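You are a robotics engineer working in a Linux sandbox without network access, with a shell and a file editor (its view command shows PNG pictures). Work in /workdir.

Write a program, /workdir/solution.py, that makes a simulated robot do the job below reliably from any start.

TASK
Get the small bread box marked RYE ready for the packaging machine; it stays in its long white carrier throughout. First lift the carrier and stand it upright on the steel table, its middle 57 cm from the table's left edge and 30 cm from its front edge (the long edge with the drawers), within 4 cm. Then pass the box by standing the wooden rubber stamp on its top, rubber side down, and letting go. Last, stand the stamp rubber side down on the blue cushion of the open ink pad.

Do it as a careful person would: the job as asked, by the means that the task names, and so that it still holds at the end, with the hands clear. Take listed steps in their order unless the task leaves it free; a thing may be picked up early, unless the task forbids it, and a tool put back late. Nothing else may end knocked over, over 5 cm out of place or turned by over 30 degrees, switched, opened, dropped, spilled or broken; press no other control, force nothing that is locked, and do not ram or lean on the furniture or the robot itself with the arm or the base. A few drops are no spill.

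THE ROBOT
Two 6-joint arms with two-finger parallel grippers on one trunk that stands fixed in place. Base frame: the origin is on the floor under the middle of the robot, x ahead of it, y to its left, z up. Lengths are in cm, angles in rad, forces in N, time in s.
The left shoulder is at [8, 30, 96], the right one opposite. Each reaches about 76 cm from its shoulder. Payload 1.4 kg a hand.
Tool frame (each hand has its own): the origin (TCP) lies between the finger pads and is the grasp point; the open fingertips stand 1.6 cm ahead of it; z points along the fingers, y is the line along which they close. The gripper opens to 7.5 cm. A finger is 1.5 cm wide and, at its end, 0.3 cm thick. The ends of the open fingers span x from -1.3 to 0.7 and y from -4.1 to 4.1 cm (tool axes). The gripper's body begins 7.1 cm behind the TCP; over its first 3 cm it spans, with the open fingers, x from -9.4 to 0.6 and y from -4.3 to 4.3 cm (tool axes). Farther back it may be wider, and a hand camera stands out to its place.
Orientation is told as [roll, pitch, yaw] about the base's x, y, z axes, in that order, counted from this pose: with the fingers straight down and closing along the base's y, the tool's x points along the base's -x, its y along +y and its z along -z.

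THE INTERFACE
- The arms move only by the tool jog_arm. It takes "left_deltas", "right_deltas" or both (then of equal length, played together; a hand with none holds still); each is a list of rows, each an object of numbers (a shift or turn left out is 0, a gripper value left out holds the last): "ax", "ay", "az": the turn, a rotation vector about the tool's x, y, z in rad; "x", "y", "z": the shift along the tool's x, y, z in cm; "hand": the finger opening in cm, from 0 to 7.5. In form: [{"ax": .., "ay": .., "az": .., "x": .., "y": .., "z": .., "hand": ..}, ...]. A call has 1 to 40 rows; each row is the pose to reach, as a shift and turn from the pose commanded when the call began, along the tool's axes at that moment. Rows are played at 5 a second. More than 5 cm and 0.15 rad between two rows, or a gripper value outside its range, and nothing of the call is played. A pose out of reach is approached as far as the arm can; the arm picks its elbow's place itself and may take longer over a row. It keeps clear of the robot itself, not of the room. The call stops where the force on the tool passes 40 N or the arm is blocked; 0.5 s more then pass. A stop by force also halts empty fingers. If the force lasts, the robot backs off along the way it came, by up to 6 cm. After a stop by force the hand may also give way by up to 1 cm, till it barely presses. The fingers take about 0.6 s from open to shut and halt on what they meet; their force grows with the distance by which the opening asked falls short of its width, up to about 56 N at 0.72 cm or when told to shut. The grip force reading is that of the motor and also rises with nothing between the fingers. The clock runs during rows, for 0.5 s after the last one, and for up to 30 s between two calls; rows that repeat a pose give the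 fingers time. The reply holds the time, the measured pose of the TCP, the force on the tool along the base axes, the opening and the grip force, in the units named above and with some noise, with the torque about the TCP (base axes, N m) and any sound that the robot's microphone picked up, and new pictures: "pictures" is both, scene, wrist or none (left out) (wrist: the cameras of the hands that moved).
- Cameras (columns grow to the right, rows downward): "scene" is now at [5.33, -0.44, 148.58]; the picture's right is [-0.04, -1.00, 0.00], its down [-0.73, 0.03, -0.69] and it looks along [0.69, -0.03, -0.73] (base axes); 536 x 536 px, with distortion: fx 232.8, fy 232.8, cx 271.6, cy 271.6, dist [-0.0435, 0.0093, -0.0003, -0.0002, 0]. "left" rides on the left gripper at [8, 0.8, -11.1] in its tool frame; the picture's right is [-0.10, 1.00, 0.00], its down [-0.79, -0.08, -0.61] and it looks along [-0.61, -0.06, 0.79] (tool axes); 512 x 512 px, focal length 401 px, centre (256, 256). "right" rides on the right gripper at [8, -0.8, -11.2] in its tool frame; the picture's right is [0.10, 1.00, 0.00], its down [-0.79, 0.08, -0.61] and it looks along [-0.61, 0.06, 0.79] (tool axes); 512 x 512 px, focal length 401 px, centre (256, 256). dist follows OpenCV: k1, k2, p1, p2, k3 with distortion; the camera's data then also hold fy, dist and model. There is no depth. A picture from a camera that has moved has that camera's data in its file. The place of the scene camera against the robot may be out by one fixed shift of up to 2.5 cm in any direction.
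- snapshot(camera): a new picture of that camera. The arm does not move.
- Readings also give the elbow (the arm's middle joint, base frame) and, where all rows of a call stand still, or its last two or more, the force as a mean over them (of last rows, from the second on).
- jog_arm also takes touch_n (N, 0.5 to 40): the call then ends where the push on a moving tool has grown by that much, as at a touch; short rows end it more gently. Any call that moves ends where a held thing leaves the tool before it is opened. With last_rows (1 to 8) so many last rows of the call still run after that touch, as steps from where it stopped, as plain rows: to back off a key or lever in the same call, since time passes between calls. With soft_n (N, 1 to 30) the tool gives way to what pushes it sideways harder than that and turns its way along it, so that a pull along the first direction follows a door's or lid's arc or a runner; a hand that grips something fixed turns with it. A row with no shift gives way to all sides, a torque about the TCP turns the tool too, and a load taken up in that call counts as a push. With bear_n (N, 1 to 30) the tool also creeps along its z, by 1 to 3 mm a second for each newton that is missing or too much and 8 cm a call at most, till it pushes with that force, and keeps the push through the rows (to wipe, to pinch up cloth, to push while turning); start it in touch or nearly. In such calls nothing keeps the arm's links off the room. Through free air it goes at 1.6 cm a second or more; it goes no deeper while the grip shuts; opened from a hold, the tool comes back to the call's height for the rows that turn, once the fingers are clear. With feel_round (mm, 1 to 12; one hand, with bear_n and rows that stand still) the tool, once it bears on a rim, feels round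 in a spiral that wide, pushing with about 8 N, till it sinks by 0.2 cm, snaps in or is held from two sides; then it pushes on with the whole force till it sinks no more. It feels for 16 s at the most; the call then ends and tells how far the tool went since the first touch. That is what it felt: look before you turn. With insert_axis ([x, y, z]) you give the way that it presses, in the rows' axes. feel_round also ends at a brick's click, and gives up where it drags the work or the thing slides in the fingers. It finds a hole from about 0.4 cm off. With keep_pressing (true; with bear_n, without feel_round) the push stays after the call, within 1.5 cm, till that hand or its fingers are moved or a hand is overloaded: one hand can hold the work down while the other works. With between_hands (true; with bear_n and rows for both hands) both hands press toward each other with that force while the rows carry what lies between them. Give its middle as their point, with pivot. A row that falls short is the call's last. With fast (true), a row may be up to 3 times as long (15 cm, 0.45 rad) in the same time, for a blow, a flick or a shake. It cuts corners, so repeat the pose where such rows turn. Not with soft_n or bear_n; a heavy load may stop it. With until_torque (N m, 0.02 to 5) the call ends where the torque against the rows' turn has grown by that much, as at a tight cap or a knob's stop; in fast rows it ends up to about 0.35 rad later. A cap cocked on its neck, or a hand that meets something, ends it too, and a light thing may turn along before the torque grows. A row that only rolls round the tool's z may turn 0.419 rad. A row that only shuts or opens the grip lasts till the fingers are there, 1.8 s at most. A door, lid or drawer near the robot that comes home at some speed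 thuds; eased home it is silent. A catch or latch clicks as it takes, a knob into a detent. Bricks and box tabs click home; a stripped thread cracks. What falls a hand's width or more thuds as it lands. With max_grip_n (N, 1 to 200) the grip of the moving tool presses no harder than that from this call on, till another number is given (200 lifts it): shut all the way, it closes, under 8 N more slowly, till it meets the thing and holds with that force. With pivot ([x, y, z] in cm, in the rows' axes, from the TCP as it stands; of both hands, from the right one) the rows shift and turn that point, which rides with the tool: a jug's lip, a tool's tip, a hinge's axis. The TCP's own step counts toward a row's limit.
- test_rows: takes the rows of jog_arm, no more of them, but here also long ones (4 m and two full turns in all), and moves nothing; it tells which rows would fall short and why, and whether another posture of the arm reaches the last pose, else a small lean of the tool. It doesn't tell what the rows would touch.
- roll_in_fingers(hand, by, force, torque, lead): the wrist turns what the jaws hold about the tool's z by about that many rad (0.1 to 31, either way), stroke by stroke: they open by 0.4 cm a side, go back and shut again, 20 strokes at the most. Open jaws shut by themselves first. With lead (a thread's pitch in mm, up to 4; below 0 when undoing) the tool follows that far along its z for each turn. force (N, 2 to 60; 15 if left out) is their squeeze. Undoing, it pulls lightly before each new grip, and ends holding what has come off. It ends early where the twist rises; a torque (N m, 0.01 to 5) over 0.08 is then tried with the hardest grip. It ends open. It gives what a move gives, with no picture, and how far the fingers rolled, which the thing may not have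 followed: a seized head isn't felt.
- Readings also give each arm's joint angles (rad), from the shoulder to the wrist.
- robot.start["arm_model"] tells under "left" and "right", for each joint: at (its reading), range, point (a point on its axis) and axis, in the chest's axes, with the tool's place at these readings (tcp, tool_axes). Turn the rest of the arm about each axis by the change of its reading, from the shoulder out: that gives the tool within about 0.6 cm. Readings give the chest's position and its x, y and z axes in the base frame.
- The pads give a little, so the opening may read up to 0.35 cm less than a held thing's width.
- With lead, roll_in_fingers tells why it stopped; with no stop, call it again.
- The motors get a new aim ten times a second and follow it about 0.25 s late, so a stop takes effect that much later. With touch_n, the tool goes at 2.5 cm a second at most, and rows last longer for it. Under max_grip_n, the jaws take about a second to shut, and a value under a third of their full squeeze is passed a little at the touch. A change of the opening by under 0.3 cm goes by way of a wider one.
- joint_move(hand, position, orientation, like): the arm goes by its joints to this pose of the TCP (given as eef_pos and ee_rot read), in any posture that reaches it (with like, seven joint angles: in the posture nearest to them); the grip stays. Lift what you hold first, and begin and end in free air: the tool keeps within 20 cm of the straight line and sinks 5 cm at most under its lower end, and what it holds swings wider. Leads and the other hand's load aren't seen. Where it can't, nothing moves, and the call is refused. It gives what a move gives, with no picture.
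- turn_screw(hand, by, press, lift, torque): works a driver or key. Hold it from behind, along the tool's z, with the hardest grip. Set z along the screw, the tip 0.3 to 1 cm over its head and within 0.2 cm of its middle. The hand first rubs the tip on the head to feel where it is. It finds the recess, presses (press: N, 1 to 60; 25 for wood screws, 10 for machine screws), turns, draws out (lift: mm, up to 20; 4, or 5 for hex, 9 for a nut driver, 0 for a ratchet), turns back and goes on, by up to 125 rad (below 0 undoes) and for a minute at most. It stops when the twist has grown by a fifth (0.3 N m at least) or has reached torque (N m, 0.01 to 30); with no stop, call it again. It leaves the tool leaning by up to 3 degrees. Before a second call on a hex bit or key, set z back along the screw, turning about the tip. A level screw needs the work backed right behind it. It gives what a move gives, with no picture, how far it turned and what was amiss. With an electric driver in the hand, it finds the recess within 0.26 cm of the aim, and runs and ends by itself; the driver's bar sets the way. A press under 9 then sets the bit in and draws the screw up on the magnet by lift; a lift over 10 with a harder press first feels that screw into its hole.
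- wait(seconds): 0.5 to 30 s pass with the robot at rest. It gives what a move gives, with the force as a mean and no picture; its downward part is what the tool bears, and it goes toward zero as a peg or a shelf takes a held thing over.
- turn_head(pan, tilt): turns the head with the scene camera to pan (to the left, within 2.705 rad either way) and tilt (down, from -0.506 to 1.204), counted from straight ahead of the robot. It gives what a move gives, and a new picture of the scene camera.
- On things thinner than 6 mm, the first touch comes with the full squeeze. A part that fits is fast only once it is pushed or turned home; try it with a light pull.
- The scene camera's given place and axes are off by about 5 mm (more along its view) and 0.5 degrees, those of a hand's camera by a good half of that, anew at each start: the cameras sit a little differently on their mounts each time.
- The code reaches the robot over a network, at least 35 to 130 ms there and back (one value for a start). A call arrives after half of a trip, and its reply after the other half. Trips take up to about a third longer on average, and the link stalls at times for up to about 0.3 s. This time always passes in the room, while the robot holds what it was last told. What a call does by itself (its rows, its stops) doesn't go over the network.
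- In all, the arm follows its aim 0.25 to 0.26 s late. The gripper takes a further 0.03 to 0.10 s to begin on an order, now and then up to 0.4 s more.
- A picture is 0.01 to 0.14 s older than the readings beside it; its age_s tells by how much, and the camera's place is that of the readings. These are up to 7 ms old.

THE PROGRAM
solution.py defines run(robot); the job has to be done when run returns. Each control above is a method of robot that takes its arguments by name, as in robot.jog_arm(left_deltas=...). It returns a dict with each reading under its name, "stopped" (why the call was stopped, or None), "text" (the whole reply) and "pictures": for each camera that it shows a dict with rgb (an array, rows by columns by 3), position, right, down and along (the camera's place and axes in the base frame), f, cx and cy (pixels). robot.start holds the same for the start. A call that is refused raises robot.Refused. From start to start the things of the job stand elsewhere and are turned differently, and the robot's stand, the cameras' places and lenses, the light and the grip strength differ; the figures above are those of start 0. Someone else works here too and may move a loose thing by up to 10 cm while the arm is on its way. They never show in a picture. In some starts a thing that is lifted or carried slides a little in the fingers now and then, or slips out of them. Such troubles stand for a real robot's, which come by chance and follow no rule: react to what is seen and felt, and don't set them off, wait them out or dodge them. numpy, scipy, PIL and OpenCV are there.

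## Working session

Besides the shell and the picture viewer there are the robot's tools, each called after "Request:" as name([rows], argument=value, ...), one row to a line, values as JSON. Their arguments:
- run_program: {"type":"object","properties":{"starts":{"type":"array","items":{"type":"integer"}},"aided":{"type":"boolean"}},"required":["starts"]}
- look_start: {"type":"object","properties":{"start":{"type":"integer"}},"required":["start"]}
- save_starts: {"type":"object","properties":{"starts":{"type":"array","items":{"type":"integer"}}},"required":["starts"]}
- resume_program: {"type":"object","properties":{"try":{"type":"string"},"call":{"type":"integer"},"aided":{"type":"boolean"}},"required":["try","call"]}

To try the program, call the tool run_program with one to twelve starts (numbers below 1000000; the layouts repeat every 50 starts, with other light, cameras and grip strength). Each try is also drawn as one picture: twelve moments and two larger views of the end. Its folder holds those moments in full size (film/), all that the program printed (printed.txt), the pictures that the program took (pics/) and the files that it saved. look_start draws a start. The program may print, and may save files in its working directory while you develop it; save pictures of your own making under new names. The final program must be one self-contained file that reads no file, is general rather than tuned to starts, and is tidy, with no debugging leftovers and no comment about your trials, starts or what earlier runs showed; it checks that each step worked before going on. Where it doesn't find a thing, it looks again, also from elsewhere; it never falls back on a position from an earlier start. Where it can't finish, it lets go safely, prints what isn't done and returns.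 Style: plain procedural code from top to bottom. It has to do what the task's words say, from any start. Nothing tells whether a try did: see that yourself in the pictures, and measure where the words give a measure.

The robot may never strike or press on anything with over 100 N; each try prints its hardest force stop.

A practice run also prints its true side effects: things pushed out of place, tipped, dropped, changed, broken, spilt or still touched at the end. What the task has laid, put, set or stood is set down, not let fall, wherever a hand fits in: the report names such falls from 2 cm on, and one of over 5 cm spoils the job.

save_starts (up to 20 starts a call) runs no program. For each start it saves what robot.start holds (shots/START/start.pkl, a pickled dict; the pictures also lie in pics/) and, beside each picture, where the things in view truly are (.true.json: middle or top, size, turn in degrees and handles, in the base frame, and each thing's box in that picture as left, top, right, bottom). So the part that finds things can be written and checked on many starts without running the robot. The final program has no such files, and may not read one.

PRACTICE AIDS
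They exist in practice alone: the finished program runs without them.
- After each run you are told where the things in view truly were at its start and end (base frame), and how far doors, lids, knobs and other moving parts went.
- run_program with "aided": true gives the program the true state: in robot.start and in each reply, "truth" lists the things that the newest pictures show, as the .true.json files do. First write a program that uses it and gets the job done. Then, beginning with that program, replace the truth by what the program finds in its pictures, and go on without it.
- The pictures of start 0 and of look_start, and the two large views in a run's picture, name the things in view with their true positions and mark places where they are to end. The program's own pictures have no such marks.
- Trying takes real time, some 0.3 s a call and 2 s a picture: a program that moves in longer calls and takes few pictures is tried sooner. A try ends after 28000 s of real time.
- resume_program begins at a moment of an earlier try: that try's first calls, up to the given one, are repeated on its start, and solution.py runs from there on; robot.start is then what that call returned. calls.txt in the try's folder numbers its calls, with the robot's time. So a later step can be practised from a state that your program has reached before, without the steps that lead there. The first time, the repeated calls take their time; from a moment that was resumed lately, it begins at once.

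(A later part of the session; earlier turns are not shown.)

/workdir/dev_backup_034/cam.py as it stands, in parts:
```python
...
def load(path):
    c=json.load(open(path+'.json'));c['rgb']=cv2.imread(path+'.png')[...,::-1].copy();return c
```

```bash
cd /workdir; ls; cmp solution.py final_041.py && echo same; ls -d */ | head -50; ls -d tries/* 2>/dev/null | tail -20
```

```text
__pycache__
dev
dev_backup_018
dev_backup_026
dev_backup_029
dev_backup_034
final_031.py
final_041.py
pics
runs
shots
solution.py
start0
same
__pycache__/
dev/
dev_backup_018/
dev_backup_026/
dev_backup_029/
dev_backup_034/
pics/
runs/
shots/
start0/
```

```bash
cd /workdir/dev; sed -n 1,80p lib.py
```

```text
import os,glob,json,pickle,time,sys
D=os.path.dirname(os.path.abspath(__file__))
for _f in ('p_head','p_geo','p_see','p_find','p_move','p_plan','p_job'):
    if os.path.exists(D+'/'+_f+'.py'): exec(compile(open(D+'/'+_f+'.py').read(),_f+'.py','exec'))
def shot(path):
    c=json.load(open(path+'.json'));c['rgb']=cv2.imread(path+'.png')[...,::-1].copy();return c
def frames(run):
    """(index, camera, path, reading, truth dict so far)"""
    L=pickle.load(open(run+'/log.pkl','rb'));files=sorted(glob.glob(run+'/pics/*.png'))
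    groups={}
    for f in files: groups.setdefault(os.path.basename(f)[:3],[]).append(f[:-4])
    keys=sorted(groups);k=0;T={};last=None;out=[]
    for i,(name,r,pics,aim) in enumerate(L):
        if 'left_eef_pos' in r: last=r
        now={t['name']+('T' if 'top' in t else ''):t for t in r.get('truth',[])}
        T=dict(T,**now)
        if pics:
            g=groups[keys[k]];k+=1
            for cam in pics:
                p=[f for f in g if f.endswith(cam)]
                if p: out.append((i,cam,p[0],last,T,now))
    return out
def draw(im,px,col=(0,255,0),z=1):
    for u,v in px.reshape(-1,2): cv2.circle(im,(int((u+.5)*z*16-8),int((v+.5)*z*16-8)),16,col,-1,cv2.LINE_AA,4)
def sheet(ims,cols,out=D+'/m.png'):
    ims=list(ims)
    while len(ims)%cols: ims.append(ims[0]*0)
    cv2.imwrite(out,np.vstack([np.hstack(ims[i:i+cols]) for i in range(0,len(ims),cols)]))
def crop(s,px,size=300,label='',flip=True,pad=1.25,more=()):
    c=(px.max(0)+px.min(0))/2;h=max((px.max(0)-px.min(0)).max()*pad/2,12);z=size/(2*h);sg=-1 if flip else 1
    M=np.array([[sg*z,0,size/2-sg*z*c[0]],[0,sg*z,size/2-sg*z*c[1]]])
    im=cv2.warpAffine(s['rgb'][...,::-1].copy(),M,(size,size),flags=cv2.INTER_CUBIC)
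    draw(im,px@M[:,:2].T+M[:,2])
    for m in more: draw(im,m@M[:,:2].T+M[:,2],(255,0,255))
    for i,l in enumerate(label.split('\n')): cv2.putText(im,l,(3,13+14*i),0,.42,(0,0,0),3); cv2.putText(im,l,(3,13+14*i),0,.42,(0,255,255),1)
    return im
DEBUG=int(os.environ.get('DEBUG',0))
def trace(*a): pass
def rundir(n): return sorted(glob.glob('/workdir/runs/%03d_*'%int(n)))[0] if str(n).isdigit() else n
def events(run):
    """trace entries with the latest picture: (call, name, value, frame)"""
    F=frames(run);out=[]
    for i,name,val in pickle.load(open(run+'/trace.pkl','rb')):
        f=[x for x in F if x[0]<=i]
        out.append((i,name,val,f[-1] if f else None))
    return out
def fmt(x): return '<%.2f %.2f %.2f y%.0f t%.0f>' % (*x[0], yaw_of(x), tilt_of(x))
```

```bash
cd /workdir/runs; ls -d 041*; d=$(ls -d 041* | head -1); ls $d; ls $d/film; echo; ls $d/pics | grep png | tr '\n' ' '; echo; cat $d/printed.txt; sed -n 1,200p $d/calls.txt | cut -c1-160
```

```text
041_start40
041_start41
041_start42
041_start43
041_start44
041_start45
041_start46
041_start47
041_start48
041_start49
calls.txt
film
film.png
pics
printed.txt
solution.py
00_0s.png
01_22s.png
02_32s.png
03_44s.png
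04_60s.png
05_82s.png
06_98s.png
07_113s.png
08_140s.png
09_160s.png
10_186s.png
11_205s.png

000_left.png 000_right.png 000_scene.png 007_scene.png 010_scene.png 011_left.png 012_right.png 018_left.png 020_right.png 022_left.png 023_right.png 025_left.png 026_right.png 029_left.png 030_right.png 032_left.png 033_right.png 035_left.png 036_right.png 039_left.png 040_right.png 048_scene.png 051_right.png 053_right.png 056_right.png 058_right.png 062_right.png 065_right.png 066_scene.png 078_right.png 081_scene.png 084_right.png 086_right.png 089_right.png 092_right.png 095_right.png 106_right.png 110_left.png 112_left.png 115_left.png 117_left.png 121_left.png 123_left.png 124_scene.png 135_left.png 137_scene.png 
Done.
1 1.8 s jog_arm
2 5.1 s jog_arm
3 7.3 s jog_arm
4 8.1 s joint_move
5 9.0 s joint_move
6 10.2 s turn_head
7 22.1 s jog_arm
8 22.2 s snapshot
9 23.1 s snapshot
10 23.5 s snapshot
11 27.3 s jog_arm
12 28.6 s jog_arm
13 30.4 s jog_arm
14 32.3 s jog_arm
15 32.4 s snapshot
16 32.6 s snapshot
17 34.5 s jog_arm
18 34.6 s snapshot
19 34.8 s snapshot
20 36.3 s jog_arm
21 36.4 s snapshot
22 36.6 s snapshot
23 38.1 s jog_arm
24 38.2 s snapshot
25 38.4 s snapshot
26 39.9 s jog_arm
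27 40.0 s snapshot
28 40.2 s snapshot
29 41.9 s jog_arm
30 42.0 s snapshot
31 42.1 s snapshot
32 44.3 s jog_arm
33 44.5 s snapshot
34 44.6 s snapshot
35 47.2 s jog_arm
36 48.5 s jog_arm
37 50.8 s jog_arm
38 54.4 s jog_arm
39 58.7 s jog_arm
40 59.8 s turn_head
41 68.6 s jog_arm
42 68.7 s snapshot
43 71.9 s jog_arm
44 72.0 s snapshot
45 75.2 s jog_arm
46 75.3 s snapshot
47 78.2 s jog_arm
48 78.3 s snapshot
49 81.9 s jog_arm
50 83.5 s jog_arm
51 83.6 s snapshot
52 91.5 s jog_arm
53 91.6 s snapshot
54 92.1 s snapshot
55 94.1 s jog_arm
56 95.6 s jog_arm
57 97.0 s jog_arm
58 98.4 s jog_arm
59 99.9 s jog_arm
60 101.1 s jog_arm
61 102.9 s jog_arm
62 105.0 s jog_arm
63 106.4 s jog_arm
64 106.5 s snapshot
65 111.8 s jog_arm
66 112.9 s turn_head
67 121.6 s jog_arm
68 121.7 s snapshot
69 125.5 s jog_arm
70 125.6 s snapshot
71 128.8 s jog_arm
72 128.9 s snapshot
73 132.3 s jog_arm
74 133.9 s jog_arm
75 134.0 s snapshot
76 140.1 s jog_arm
77 140.2 s snapshot
78 141.9 s jog_arm
79 143.4 s jog_arm
80 144.8 s jog_arm
81 146.3 s jog_arm
82 147.7 s jog_arm
83 149.1 s jog_arm
84 151.0 s jog_arm
85 152.6 s jog_arm
86 154.0 s jog_arm
87 154.2 s snapshot
88 160.1 s jog_arm
89 163.4 s jog_arm
90 163.5 s snapshot
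91 168.5 s jog_arm
92 168.6 s snapshot
93 171.7 s jog_arm
94 171.9 s snapshot
95 174.7 s jog_arm
96 174.8 s snapshot
97 178.1 s jog_arm
98 179.7 s jog_arm
99 179.8 s snapshot
100 185.1 s jog_arm
101 185.2 s snapshot
102 185.8 s snapshot
103 187.3 s jog_arm
104 188.7 s jog_arm
105 190.2 s jog_arm
106 191.6 s jog_arm
107 193.0 s jog_arm
108 194.3 s jog_arm
109 195.9 s jog_arm
110 197.7 s jog_arm
111 199.1 s jog_arm
112 199.2 s snapshot
113 204.2 s jog_arm
114 205.3 s turn_head
```

```bash
cd /workdir; cat dev/p_job.py
```

```text
# ---------------------------------------------------------------- moving the stamp

def sight_target(hand, kind, foot, axes):
    """Measure the cushion or the lid with the empty hand, or give None if it isn't found.

    Gives by how much this hand's readings differ from the scene there, and the yaw that the stamp needs, if any.
    """
    for back in (0.0, 4.0):
        if kind == "cushion":
            travel({hand: backed_off(on_knob(foot + KNOB_Z * UP, axes), 4.5 + back, 0.5 + back / 2)})
            known = scene["cushion"]
            seen = cushion_close(look(hand), known, 4.5)
        else:
            over = np.r_[foot[:2], TABLE_Z + 15.0], attitude(43, heading_of((foot, axes)))
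            travel({hand: backed_off(over, 15.0 + back, 0.0)})
            known = scene["carrier"]
            seen = carrier_close(look(hand), known)
        trace(kind + " close", seen)
        if seen:
            seen = levelled(hand, seen)
            return seen[0] - known[0], yaw_of(seen) if kind == "cushion" else None
    return (UP * state["reads_high"][hand], None) if kind == "lid" else None


def sight_stamp(hand, axes):
    """Measure the stamp against the hand from a little way off. None if it isn't as the move was planned for."""
    expected = scene["stamp"]
    ground = expected[0] + UP * (state["reads_high"][hand] - 2.0 * lying(expected))
    pose = on_knob(knob_of(expected), axes if lying(expected) else attitude(40, heading_of((None, axes))))
    for distance in (1.0, 1.4):
        travel({hand: backed_off(pose, *distance * np.array((6.0, 11.0) if lying(expected) else (11.0, 6.5)))})
        stamp, quality = stamp_anyhow(look(hand), ground)
        trace("stamp first", (stamp, quality))
        if quality > GOOD_FIT:
            break
    else:
        state["searched"].append(scene.pop("stamp"))
        return None
    if not lying(stamp):
        stamp = levelled(hand, stamp)
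    if not (lying(stamp) or lying(expected)):
        state["reads_high"][hand] = np.clip(stamp[0][2] - expected[0][2], -2.5, 3.5)
    if gap((knob_of(stamp),), (knob_of(expected),)) > 4.5 or stamp[1][:, 2] @ expected[1][:, 2] < 0.93:
        hovers = knob_of(stamp)[2] - KNOB_RADIUS - TABLE_Z
        scene["stamp"] = shifted(stamp, -UP * (hovers if lying(stamp) and hovers < 4 else state["reads_high"][hand]))
        return None
    if not lying(stamp) and abs(wrap(yaw_of(stamp) - yaw_of(expected))) > 20:
        scene["stamp"] = expected[0], stamp[1]
        return None
    return stamp


def grip_knob(hand, stamp, axes):
    """Close in on the knob, looking again at each step, and grip it. Gives the stamp's pose in the tool, or None."""
    in_tool = KNOB_IN_TOOL + [0.0, 0.0, 1.6 * lying(stamp)]
    goal = drawn_back((knob_of(stamp) - axes @ in_tool, axes), 3.7)
    follow({hand: [drawn_back(goal, 3.3), goal]}, step=2.0)
    stamp, quality = stamp_close(look(hand), stamp, 2.5)
    knob, sure = knob_of(stamp), quality > SURE_FIT
    for slack in (1.0, 1.0, 1.0, 1.2, 1.5, 2.0):
        trace("stamp near", (stamp, quality))
        if not sure or quality < FAIR_FIT or np.linalg.norm(knob_of(stamp) - knob) > 2.5:
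            break
        error = knob_of(stamp) - placed(measured(hand), (in_tool, axes))[0]
        if np.all(np.abs(error @ axes) < slack * np.array([0.45, 0.4, 0.7])):
            held = relative(measured(hand), stamp)
            if lying(stamp):
                lower_onto(hand, shifted(measured(hand), -UP))
                send({hand: measured(hand)})
            set_jaws([hand], 0.0, max_grip_n=45)
            if (2.3 if lying(stamp) else 2.6) < opening(hand) < 3.5:
                return held
            let_go([hand])
            break
        goal = shifted(measured(hand), error)
        if not (send({hand: shifted(state["aim"][hand], error)}, step=1.5) and settle({hand: goal}, 0.3)):
            break
        stamp, quality = stamp_again(look(hand), stamp)
    state["missed"].append((hand, dip_of((None, axes))))
    send({hand: drawn_back(state["aim"][hand], 8.5)}, step=2.0)
    return None


def holding_stamp(hand):
    return opening(hand) > 1.0


def stamp_in_tool(hand, held):
    """The held stamp's pose in the tool's frame, measured anew, since it may have slid."""
    stamp, quality = stamp_again(look(hand), placed(measured(hand), held))
    trace("stamp held", (stamp, quality))
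    return relative(measured(hand), stamp) if quality > GOOD_FIT else held


def carry_stamp(hand, held, goal, margin):
    """Draw the held stamp back, take it over what is in the way, and bring it in toward the goal from the front."""
    points = np.vstack([HAND_POINTS, held[0] + rectangle_outline(BLOCK_HALF)(UP)[::3, :3] @ held[1].T])
    start, blocks = state["aim"][hand], obstacles(with_stamp=False)
    leave, enter = (backed_off(pose, 13.0 * (pose[0][2] > TABLE_Z + 15), 0.0) for pose in (start, goal))
    legs = [start, goal] if gap(start, goal) < 12 else [start, leave, enter, goal]
    path = [pose for ends in zip(legs, legs[1:]) for pose in hop(hand, *ends, points, blocks, margin)[:-1]]
    return follow({hand: path + [goal]}, step=2.5)


def target_shift(kind):
    """How far someone has moved the cushion or the lid, as far as the head can tell past the arm."""
    if kind == "table":
        return np.zeros(3)
    view = look("scene")
    if kind == "cushion":
        seen = {"cushion": cushion_from_afar(view, scene["table"])}
    else:
        seen = dict(zip(("carrier", "lid"), carrier_from_afar(view, scene["table"]) or ()))
    trace("target now", (seen.get(kind), scene[kind]))
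    if not (seen.get(kind) and 2.5 < gap(seen[kind], scene[kind]) < 13):
        return np.zeros(3)
    shift = seen[kind][0] - scene[kind][0]
    scene.update(seen)
    return shift


def put_stamp(hand, held, foot, axes, kind, yaw):
    """Carry the held stamp to a place and set it down, turned to a yaw if one is given. Gives its pose, or None."""
    def tool_pose():
        stamp = None, axes @ held[1]
        lean = np.cross(stamp[1][:, 2], UP) * (not lying(stamp))
        lean *= max(1 - 0.12 / max(np.linalg.norm(lean), 1e-6), 0)
        twist = 0.0 if yaw is None else np.clip(wrap(yaw - yaw_of(stamp)), -15, 15)
        turned = turn(twist) @ spin(lean) @ axes
        return foot - turned @ held[0], turned

    for margin in (2.5, 5.0, 7.0):
        arrived = carry_stamp(hand, held, shifted(tool_pose(), 3.2 * UP), margin)
        if not holding_stamp(hand):
            return None
        held = stamp_in_tool(hand, held)
        if arrived:
            break
    if arrived:
        foot = foot + target_shift(kind)
        goal = tool_pose()
        send({hand: shifted(goal, 2.6 * UP)}, step=1.5)
    else:
        goal = np.r_[measured(hand)[0][:2], TABLE_Z + KNOB_Z], measured(hand)[1]
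    lower_onto(hand, goal)
    trace("lowered", None)
    return placed(measured(hand), held) if holding_stamp(hand) else None


def rests_on_cushion(stamp, cushion, eye):
    """Whether the whole rubber is on the cushion, by one picture of both."""
    height = (stamp[0] - cushion[0]) @ cushion[1][:, 2]
    sight = stamp[0] - eye
    foot, axes = relative(cushion, (stamp[0] - 0.6 * sight * height / (sight @ cushion[1][:, 2]), stamp[1]))
    overhang = np.abs(foot[:2]) + np.abs(axes[:2, :2]) @ RUBBER_HALF - CUSHION_HALF
    trace("on cushion", (foot, yaw_of((foot, axes)), height, overhang))
    return abs(height) < 1.3 and overhang.max() < -0.3


def check_stamp(hand, stamp, kind, height, offset):
    """Draw back from the released stamp and note where it is. True if it stands upright on the target."""
    start = state["aim"][hand]
    send({hand: backed_off(start, 5.0, 1.0)}, step=2.0)
    for back, up, dip in ((8.0, 1.5, max(dip_of(start), 30)), (11.0, 5.5, 42)):
        send({hand: (backed_off(start, back, up)[0], attitude(dip, heading_of(start)))}, step=2.0)
        view = look(hand)
        seen, quality = stamp_close(view, stamp, 2.5)
        trace("stamp put", (seen, quality))
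        if quality < GOOD_FIT or tilt_of(seen) > 18:
            continue
        scene["stamp"] = np.r_[(levelled(hand, seen)[0] - offset)[:2], height], turn(yaw_of(seen))
        if kind == "table":
            return True
        if kind == "lid":
            return np.abs(relative(scene["lid"], scene["stamp"])[0][:2]).max() < 4.0
        cushion = cushion_close(view, shifted(scene["cushion"], offset), 2.5, seen)
        if cushion and rests_on_cushion(seen, cushion, view["eye"]):
            return True
    return False


def front_of_lid():
    """Where a hand looks for the stamp on the lid, since the head can't tell its wood from the card."""
    return shifted(scene["lid"], 2.7 * toward_arm("right", scene["lid"][0]))


def move_stamp(hand, kind, foot, pick_axes, put_axes):
    """One pick and place. True if the stamp is then seen to stand where it should."""
    park([other for other in HANDS if other != hand])
    target = kind == "table" or sight_target(hand, kind, foot, put_axes)
    stamp = target and sight_stamp(hand, pick_axes)
    held = stamp and grip_knob(hand, stamp, pick_axes)
    if not held:
        return False
    offset, yaw = (UP * state["reads_high"][hand], None) if kind == "table" else target
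    del scene["stamp"]
    state.update(missed=[], searched=[])
    send({hand: shifted(state["aim"][hand], 3.0 * UP)}, step=1.5)
    stamp = holding_stamp(hand) and put_stamp(hand, stamp_in_tool(hand, held), foot + offset, put_axes, kind, yaw)
    let_go([hand])
    if stamp and not lying(stamp):
        return check_stamp(hand, stamp, kind, foot[2], offset)
    if gap(measured(hand), scene["lid"]) < BOX_HALF + 1:
        scene["stamp"] = front_of_lid()
    send({hand: backed_off(state["aim"][hand], 3.0, 7.0)}, step=2.0)
    return False


def find_stamp():
    """Enter the likeliest pose of the stamp into the scene: where the head sees it, or else on the lid or the pad."""
    if not survey("carrier", "stamp"):
        guess = first_unsearched(filter(None, (front_of_lid(), scene.get("cushion"))))
        if guess:
            scene["stamp"] = guess
            state["searched"].append(guess)
    return "stamp" in scene


def bring_stamp(kind):
    """Stand the stamp on the lid or on the cushion, by as many moves as that takes."""
    for _ in range(32):
        if "stamp" not in scene and not find_stamp():
            return False
        plan = plan_move(passed=kind == "cushion")
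        if plan is None:
            state["searched"].append(scene.pop("stamp"))
        elif move_stamp(*plan):
            if plan[1] == kind:
                return True
        elif "stamp" in scene:
            known = scene["stamp"]
            survey("carrier", kind)
            scene["stamp"] = known
    return False


# ---------------------------------------------------------------- the job

def do_job(undone):
    """Take the steps in their order, striking each off the list once it is seen to be done."""
    send({hand: shifted(measured(hand), 9.0 * UP) for hand in HANDS})
    send({hand: (np.r_[measured(hand)[0][:2], 110.0], attitude(35, 0)) for hand in HANDS})
    if not (survey("carrier") and place_carrier()):
        return
    undone.remove(STEPS[0])
    if not bring_stamp("lid"):
        return
    undone.remove(STEPS[1])
    survey("carrier", "cushion")
    if not ("cushion" in scene and bring_stamp("cushion")):
        return
    undone.remove(STEPS[2])
    if survey("carrier") and off_goal() > 4.2 and not place_carrier():
        undone.append(STEPS[0])


def set_down_and_let_go():
    """Lower whatever the hands hold till it is borne, and open them."""
    state["aim"] = {hand: measured(hand) for hand in HANDS}
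    hands = [hand for hand in HANDS if opening(hand) < OPEN - 1]
    if hands:
        send({hand: shifted(measured(hand), -16.0 * UP) for hand in hands}, step=1.0, touch_n=10)
        let_go(hands)
        send({hand: backed_off(measured(hand), 6.0, 6.0) for hand in hands}, step=2.0)


def run(robot):
    scene.clear()
    state.update(robot=robot, reading=robot.start, head_shift=np.zeros(3), reads_high=dict.fromkeys(HANDS, 0.0),
                 camera_errors={}, adrift=set(HANDS), blocked=False, missed=[], searched=[])
    state["aim"] = {hand: measured(hand) for hand in HANDS}
    undone = list(STEPS)
    try:
        do_job(undone)
    except (robot.Refused, ValueError, LookupError, cv2.error) as error:
        print("The job was broken off:", repr(error))
    set_down_and_let_go()
    park()
    print("Not done: " + "; ".join(undone) if undone else "Done.")
```

```bash
cd /workdir/runs; for d in 041_start4*; do echo "== $d"; python3 - "$d" <<'E'
import sys,glob,json,os
d=sys.argv[1]
out=[]
for f in sorted(glob.glob(d+'/pics/*.json')):
    if f.endswith('true.json'): continue
    c=json.load(open(f)); n=os.path.basename(f)[:-5]
    if 'scene' in n: out.append(n[:3]+'S')
    else: out.append('%s%s(%.0f)'%(n[:3],n[4],c['position'][2]))
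print(' '.join(out))
E
done
```

```text
== 041_start40
000l(100) 000r(100) 000S 007S 010S 011l(103) 012r(103) 018l(93) 020r(95) 022l(95) 023r(96) 025l(99) 026r(100) 029l(100) 030r(101) 032l(99) 033r(100) 035l(98) 036r(99) 039l(97) 040r(99) 048S 051r(103) 053r(99) 056r(90) 058r(88) 062r(89) 065r(103) 066S 078r(102) 081S 084r(111) 086r(101) 089r(100) 092r(102) 095r(92) 106r(91) 110l(94) 112l(99) 115l(94) 117l(92) 121l(94) 123l(97) 124S 135l(95) 137S
== 041_start41
000l(100) 000r(100) 000S 007S 010S 011l(103) 012r(103) 017l(95) 018r(95) 020l(96) 021r(97) 024l(101) 025r(101) 027l(101) 028r(102) 030l(100) 031r(101) 033l(100) 034r(100) 037l(99) 038r(100) 040l(99) 041r(99) 049S 052l(99) 054l(93) 057l(92) 060l(94) 064l(95) 076l(93) 080r(103) 083r(99) 085r(92) 088r(91) 091r(94) 100S 103r(103) 105r(100) 108S 111r(103) 114r(99) 119S 121r(101) 124r(96) 129r(92) 135S 137r(104) 140r(98) 145r(94) 152S 154r(101) 157r(95) 159r(92) 165r(93) 168r(95) 178S 180r(103) 182r(99) 185S 187r(110) 190r(103) 192r(100) 198r(102) 200r(88) 210r(93) 212r(103) 214r(99) 217r(90) 219r(90) 222r(92) 229S 231r(103) 233r(99) 236S 238r(101) 240r(97) 242r(92) 249r(93) 251r(95) 261S 263r(103) 265r(99) 267S 269r(109) 271r(104) 273r(100) 280r(101) 282r(89) 291r(93) 294r(103) 296r(99) 298r(90) 300r(90) 303r(92) 305r(104) 306S 314r(104) 316S 318r(111) 320r(102) 322r(101) 325r(104) 327r(92) 337r(93) 340l(93) 342l(99) 344l(93) 348l(92) 351l(93) 354l(96) 355S 365l(93) 367S
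== 041_start42
000l(100) 000r(99) 000S 007S 010S 011l(103) 012r(103) 014S 015l(103) 016r(103) 018S 019l(105) 020r(105) 025l(93) 026r(96) 036S 039S 040l(103) 041r(103) 043S 044l(103) 045r(103) 047S 048l(105) 049r(105) 055l(93) 056r(96) 067S 070r(103) 072r(103) 074r(99) 077r(92) 079r(91) 083r(92) 086r(105) 087S 096r(106) 099S 102r(111) 104r(104) 106r(103) 110r(106) 112r(94) 123r(94) 127l(94) 129l(99) 131l(93) 136l(92) 139l(93) 142l(96) 143S 154l(94) 156S
== 041_start43
000l(100) 000r(100) 000S 007S 010S 011l(103) 012r(103) 017l(95) 018r(95) 020l(96) 021r(96) 024l(101) 025r(100) 027l(101) 028r(100) 030l(100) 031r(100) 034l(99) 035r(99) 037l(99) 038r(98) 046S 049r(103) 051r(99) 054r(91) 056r(90) 060r(92) 063r(104) 064S 074r(103) 077S 080r(111) 082r(101) 088r(100) 092r(103) 094r(91) 105r(91) 109l(93) 112l(99) 114l(92) 119l(91) 122l(92) 125l(95) 126S 137l(92) 139S
== 041_start44
000l(100) 000r(100) 000S 007S 010S 011l(103) 012r(103) 018l(95) 019r(95) 022l(96) 023r(96) 025l(100) 026r(101) 028l(101) 029r(101) 032l(100) 033r(100) 035l(99) 036r(99) 038l(99) 039r(99) 047S 050l(99) 052l(91) 055l(90) 058l(93) 061l(94) 074l(91) 078r(103) 080r(99) 083r(92) 088r(91) 092r(92) 094r(105) 095S 104r(104) 107S 110r(111) 112r(103) 114r(102) 118r(105) 120r(93) 131r(92) 134l(94) 137l(99) 139l(92) 143l(90) 147l(91) 149l(95) 150S 161l(92) 163S
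== 041_start45
000l(100) 000r(100) 000S 007S 010S 011l(103) 012r(103) 018l(94) 019r(96) 022l(96) 023r(97) 025l(99) 035S 038S 039l(103) 040r(103) 046l(94) 047r(96) 050l(96) 051r(97) 053l(99) 063S 066S 067l(103) 068r(102) 074l(94) 075r(96) 078l(95) 079r(97) 081l(99) 091S 094S 095l(103) 096r(102) 103S 106S 107l(103) 108r(102) 115S 117S 118l(103) 119r(102) 126S 128S 129l(103) 130r(102) 137S 139S 140l(103) 141r(102) 148l(94) 149r(96) 151l(95) 152r(97) 154l(100) 155r(101) 157l(100) 158r(102) 160l(100) 161r(101) 163l(99) 164r(101) 166l(99) 167r(100) 170l(99) 171r(100) 180S 182r(103) 184r(99) 187r(92) 189r(91) 192r(92) 195r(104) 196S 204r(105) 207S 209r(111) 211r(103) 214r(102) 217r(105) 219r(94) 229r(93) 232l(94) 235l(99) 237l(93) 239l(92) 242l(94) 244l(97) 245S 255l(94) 257S
== 041_start46
000l(100) 000r(100) 000S 007S 010S 011l(103) 012r(103) 018l(93) 019r(95) 022l(94) 023r(96) 025l(99) 026r(101) 028l(99) 029r(101) 031l(99) 032r(100) 035l(98) 036r(99) 038l(97) 039r(99) 047S 050r(103) 052r(99) 055r(91) 060r(89) 063r(90) 066r(103) 067S 078r(105) 081S 084r(111) 086r(101) 089r(100) 091r(100) 094r(102) 097r(91) 107r(92) 111l(94) 113l(99) 116l(92) 118l(91) 121l(93) 124l(96) 125S 136l(94) 138S
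== 041_start47
000l(100) 000r(100) 000S 007S 010S 011l(103) 012r(103) 017l(94) 018r(95) 020l(96) 021r(96) 024l(100) 025r(101) 027l(100) 028r(101) 030l(100) 031r(100) 034l(99) 035r(100) 037l(99) 038r(99) 040l(98) 041r(99) 049S 052l(99) 054l(92) 057l(91) 060l(94) 063l(94) 075l(92) 079r(103) 081r(99) 084r(93) 088r(92) 092r(94) 095r(106) 096S 106r(104) 109S 112r(111) 114r(104) 116r(103) 118r(103) 122r(106) 124r(95) 136r(93) 140l(93) 142l(99) 144l(92) 147l(91) 150l(93) 152l(96) 153S 164l(93) 166S
== 041_start48
000l(100) 000r(100) 000S 007S 010S 011l(103) 012r(103) 018l(95) 019r(95) 022l(97) 023r(96) 025l(101) 026r(101) 028l(101) 029r(101) 032l(101) 033r(100) 035l(100) 036r(100) 038l(100) 039r(99) 042l(99) 043r(99) 051S 054l(99) 056l(93) 059l(93) 062l(95) 066l(96) 078l(94) 082r(103) 085r(99) 087r(90) 090r(89) 093r(91) 096r(104) 097S 107r(103) 110S 113r(111) 115r(102) 117r(100) 121r(103) 123r(92) 134r(92) 137l(93) 140l(95) 142S 144l(93) 147l(99) 149l(94) 151l(93) 153l(93) 158l(93) 161l(95) 163l(97) 164S 175l(95) 177S
== 041_start49
000l(100) 000r(100) 000S 007S 010S 011l(103) 012r(103) 018l(94) 019r(96) 022l(96) 023r(97) 025l(100) 026r(102) 028l(100) 029r(102) 032l(100) 033r(101) 035l(99) 036r(101) 038l(98) 039r(100) 050S 053r(103) 055r(100) 058r(92) 060r(91) 062r(91) 066r(93) 069r(106) 070S 080r(105) 083S 086r(91) 088r(111) 091r(103) 094r(102) 098r(105) 101r(96) 102S 112r(95) 115S
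```

```bash
cd /workdir/runs; python3 - <<'E'
import cv2,numpy as np
sel={40:('078','084'),41:('314','318'),42:('096','102'),43:('074','080'),44:('104','110'),45:('204','209'),46:('078','084'),47:('106','112'),48:('107','113'),49:('080','088')}
for part,ks in enumerate(([40,41,42,43,44],[45,46,47,48,49])):
    rows=[[],[]]
    for k in ks:
        for j,n in enumerate(sel[k]):
            im=cv2.imread(f'041_start{k}/pics/{n}_right.png')[::-1,::-1].copy()
            im=cv2.resize(im,(384,384),interpolation=cv2.INTER_AREA)
            cv2.putText(im,f'{k} {n}',(4,18),0,.6,(0,0,0),3);cv2.putText(im,f'{k} {n}',(4,18),0,.6,(0,255,255),1)
            rows[j].append(im)
    cv2.imwrite(f'/workdir/dev/lid{part}.png',np.vstack([np.hstack(r) for r in rows]))
E
```

```text
(no output)
```

View /workdir/dev/lid0.png

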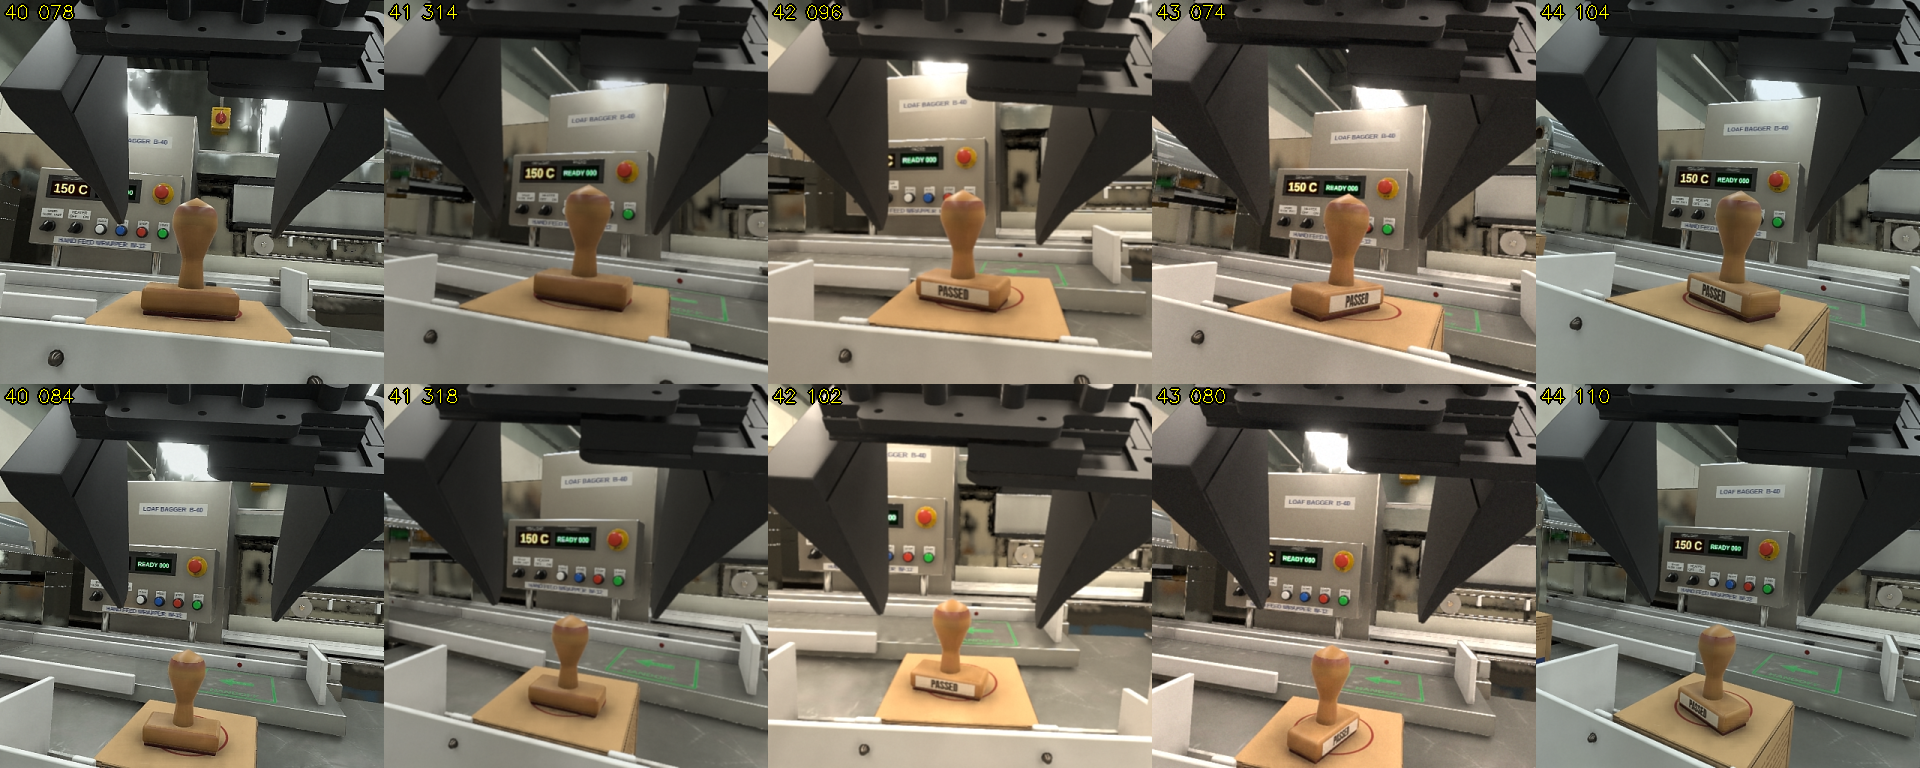

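View /workdir/dev/lid1.png

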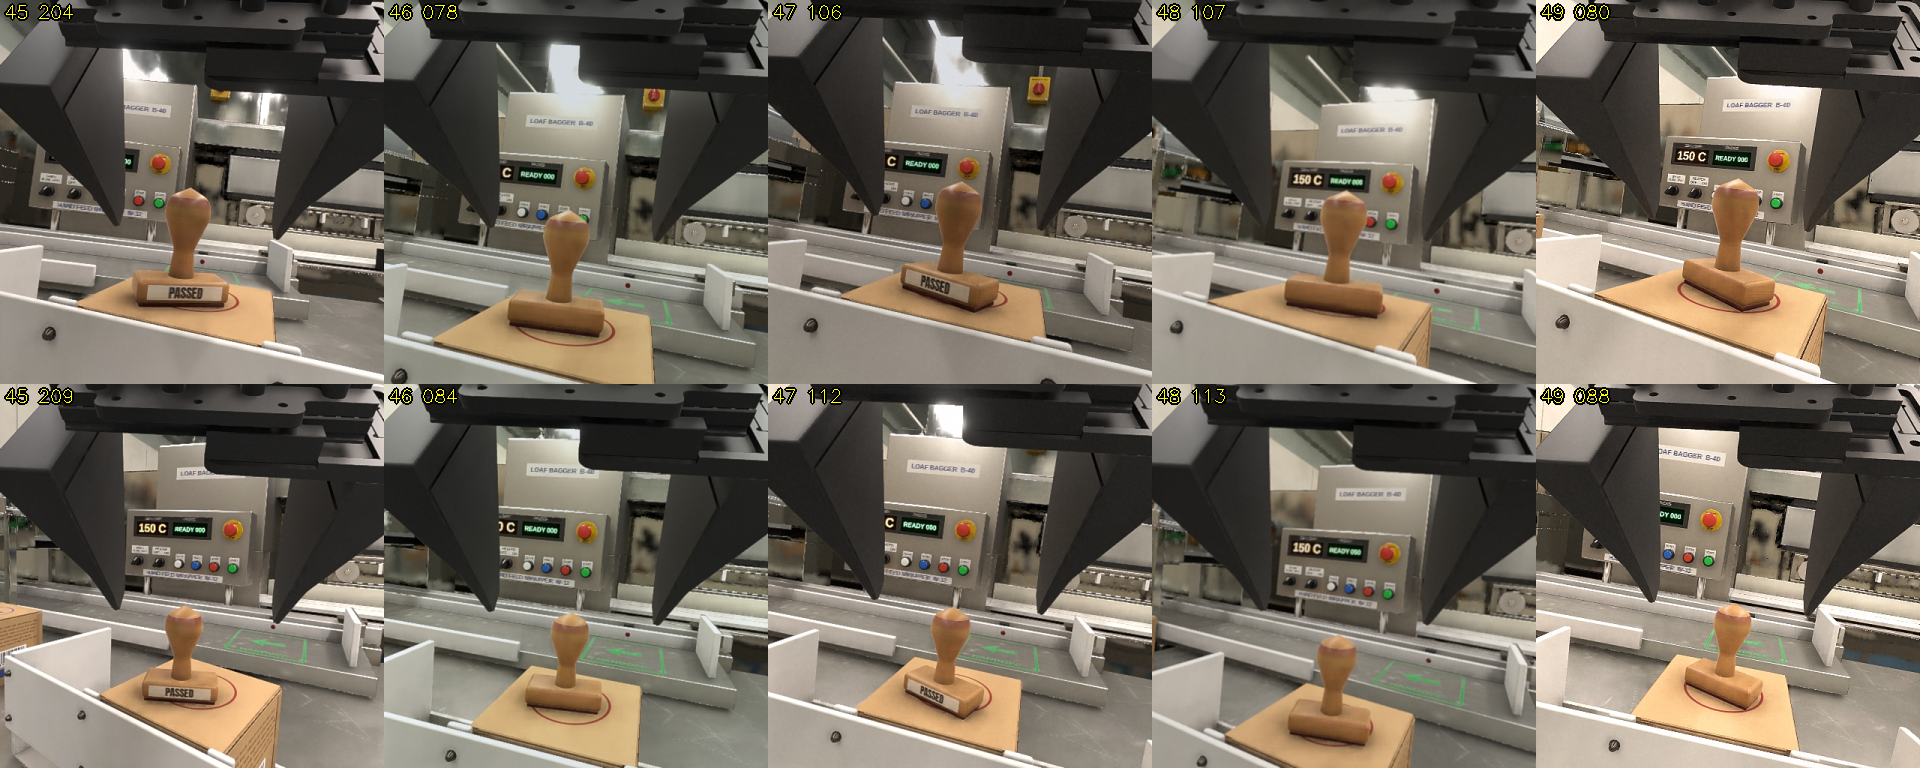

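```bash
cd /workdir/runs; cat > /workdir/dev/mont.py <<'E'
import cv2,numpy as np,sys,glob
def mont(d,names,cols,out,size=384):
    ims=[]
    for n in names:
        f=glob.glob(f'{d}/pics/{n[:3]}_{dict(l="left",r="right",S="scene")[n[3]]}.png')[0]
        im=cv2.imread(f)
        if n[3]!='S': im=im[::-1,::-1].copy()
        else: im=im[90:450,90:450].copy()
        im=cv2.resize(im,(size,size),interpolation=cv2.INTER_CUBIC)
        cv2.putText(im,n,(4,18),0,.6,(0,0,0),3);cv2.putText(im,n,(4,18),0,.6,(0,255,255),1)
        ims.append(im)
    while len(ims)%cols: ims.append(ims[0]*0)
    cv2.imwrite(out,np.vstack([np.hstack(ims[i:i+cols]) for i in range(0,len(ims),cols)]))
if __name__=='__main__': mont(sys.argv[1],sys.argv[4:],int(sys.argv[2]),sys.argv[3])
E
python3 /workdir/dev/mont.py 041_start41 5 /workdir/dev/a41.png 049S 076l 080r 083r 085r 088r 091r 100S 103r 105r 108S 114r 119S 129r 135S
python3 /workdir/dev/mont.py 041_start45 5 /workdir/dev/a45.png 010S 018l 022l 025l 035S 050l 053l 063S 078l 081l 091S 095l 103S 139S 180S
sed -n 60,100p 041_start41/calls.txt | tr '\n' ';'; echo; sed -n 1,135p 041_start45/calls.txt | tr '\n' ';'
```

```text
60 87.8 s jog_arm;61 89.4 s jog_arm;62 90.8 s jog_arm;63 90.8 s snapshot;64 98.2 s jog_arm;65 101.3 s jog_arm;66 101.4 s snapshot;67 103.3 s jog_arm;68 103.4 s snapshot;69 106.3 s jog_arm;70 106.4 s snapshot;71 109.3 s jog_arm;72 109.3 s snapshot;73 112.3 s jog_arm;74 113.9 s jog_arm;75 113.9 s snapshot;76 116.8 s jog_arm;77 117.6 s jog_arm;78 119.4 s jog_arm;79 121.2 s jog_arm;80 124.3 s jog_arm;81 125.1 s joint_move;82 126.2 s turn_head;83 134.8 s jog_arm;84 134.8 s snapshot;85 137.1 s jog_arm;86 137.2 s snapshot;87 149.4 s jog_arm;88 150.5 s turn_head;89 161.4 s jog_arm;90 161.5 s snapshot;91 173.4 s jog_arm;92 173.4 s snapshot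;93 175.7 s jog_arm;94 177.7 s jog_arm;95 184.0 s jog_arm;96 185.1 s turn_head;97 191.8 s jog_arm;98 191.8 s snapshot;99 203.5 s jog_arm;100 203.5 s snapshot;
1 1.8 s jog_arm;2 5.1 s jog_arm;3 7.4 s jog_arm;4 8.2 s joint_move;5 8.9 s joint_move;6 10.2 s turn_head;7 21.6 s jog_arm;8 21.7 s snapshot;9 22.7 s snapshot;10 23.0 s snapshot;11 26.2 s jog_arm;12 27.3 s jog_arm;13 29.1 s jog_arm;14 30.9 s jog_arm;15 31.0 s snapshot;16 31.2 s snapshot;17 33.0 s jog_arm;18 33.1 s snapshot;19 33.2 s snapshot;20 34.7 s jog_arm;21 34.8 s snapshot;22 35.7 s jog_arm;23 37.3 s jog_arm;24 38.7 s jog_arm;25 40.9 s jog_arm;26 43.5 s jog_arm;27 46.7 s jog_arm;28 47.5 s joint_move;29 48.5 s turn_head;30 56.5 s jog_arm;31 56.5 s snapshot;32 57.7 s snapshot;33 57.9 s snapshot;34 60.9 s jog_arm;35 62.1 s jog_arm;36 63.9 s jog_arm;37 65.7 s jog_arm;38 65.8 s snapshot;39 65.9 s snapshot;40 67.8 s jog_arm;41 67.8 s snapshot;42 67.9 s snapshot;43 69.4 s jog_arm;44 69.5 s snapshot;45 70.3 s jog_arm;46 71.9 s jog_arm;47 73.3 s jog_arm;48 75.1 s jog_arm;49 77.7 s jog_arm;50 80.7 s jog_arm;51 81.4 s joint_move;52 82.5 s turn_head;53 90.3 s jog_arm;54 90.4 s snapshot;55 91.5 s snapshot;56 91.7 s snapshot;57 94.7 s jog_arm;58 96.1 s jog_arm;59 97.9 s jog_arm;60 99.7 s jog_arm;61 99.8 s snapshot;62 99.9 s snapshot;63 101.7 s jog_arm;64 101.8 s snapshot;65 102.0 s snapshot;66 103.4 s jog_arm;67 103.5 s snapshot;68 104.3 s jog_arm;69 105.9 s jog_arm;70 107.3 s jog_arm;71 109.3 s jog_arm;72 111.9 s jog_arm;73 114.9 s jog_arm;74 115.7 s joint_move;75 116.8 s turn_head;76 123.9 s jog_arm;77 124.0 s snapshot;78 125.1 s snapshot;79 125.3 s snapshot;80 128.3 s jog_arm;81 129.7 s jog_arm;82 131.1 s jog_arm;83 133.7 s jog_arm;84 136.8 s jog_arm;85 137.9 s turn_head;86 145.3 s jog_arm;87 145.4 s snapshot;88 146.5 s snapshot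;89 146.7 s snapshot;90 149.8 s jog_arm;91 151.2 s jog_arm;92 152.5 s jog_arm;93 155.1 s jog_arm;94 158.1 s jog_arm;95 159.2 s turn_head;96 166.8 s jog_arm;97 166.9 s snapshot;98 168.0 s snapshot;99 168.2 s snapshot;100 171.3 s jog_arm;101 172.7 s jog_arm;102 174.1 s jog_arm;103 176.7 s jog_arm;104 179.7 s jog_arm;105 180.8 s turn_head;106 188.6 s jog_arm;107 188.7 s snapshot;108 189.9 s snapshot;109 190.1 s snapshot;110 193.2 s jog_arm;111 194.6 s jog_arm;112 196.0 s jog_arm;113 198.6 s jog_arm;114 201.6 s jog_arm;115 202.7 s turn_head;116 210.2 s jog_arm;117 210.3 s snapshot;118 211.5 s snapshot;119 211.8 s snapshot;120 214.9 s jog_arm;121 216.2 s jog_arm;122 217.4 s jog_arm;123 219.2 s jog_arm;124 221.4 s jog_arm;125 221.5 s snapshot;126 221.6 s snapshot;127 223.5 s jog_arm;128 223.6 s snapshot;129 223.7 s snapshot;130 225.2 s jog_arm;131 225.2 s snapshot;132 225.4 s snapshot;133 227.0 s jog_arm;134 227.1 s snapshot;135 227.2 s snapshot;
```

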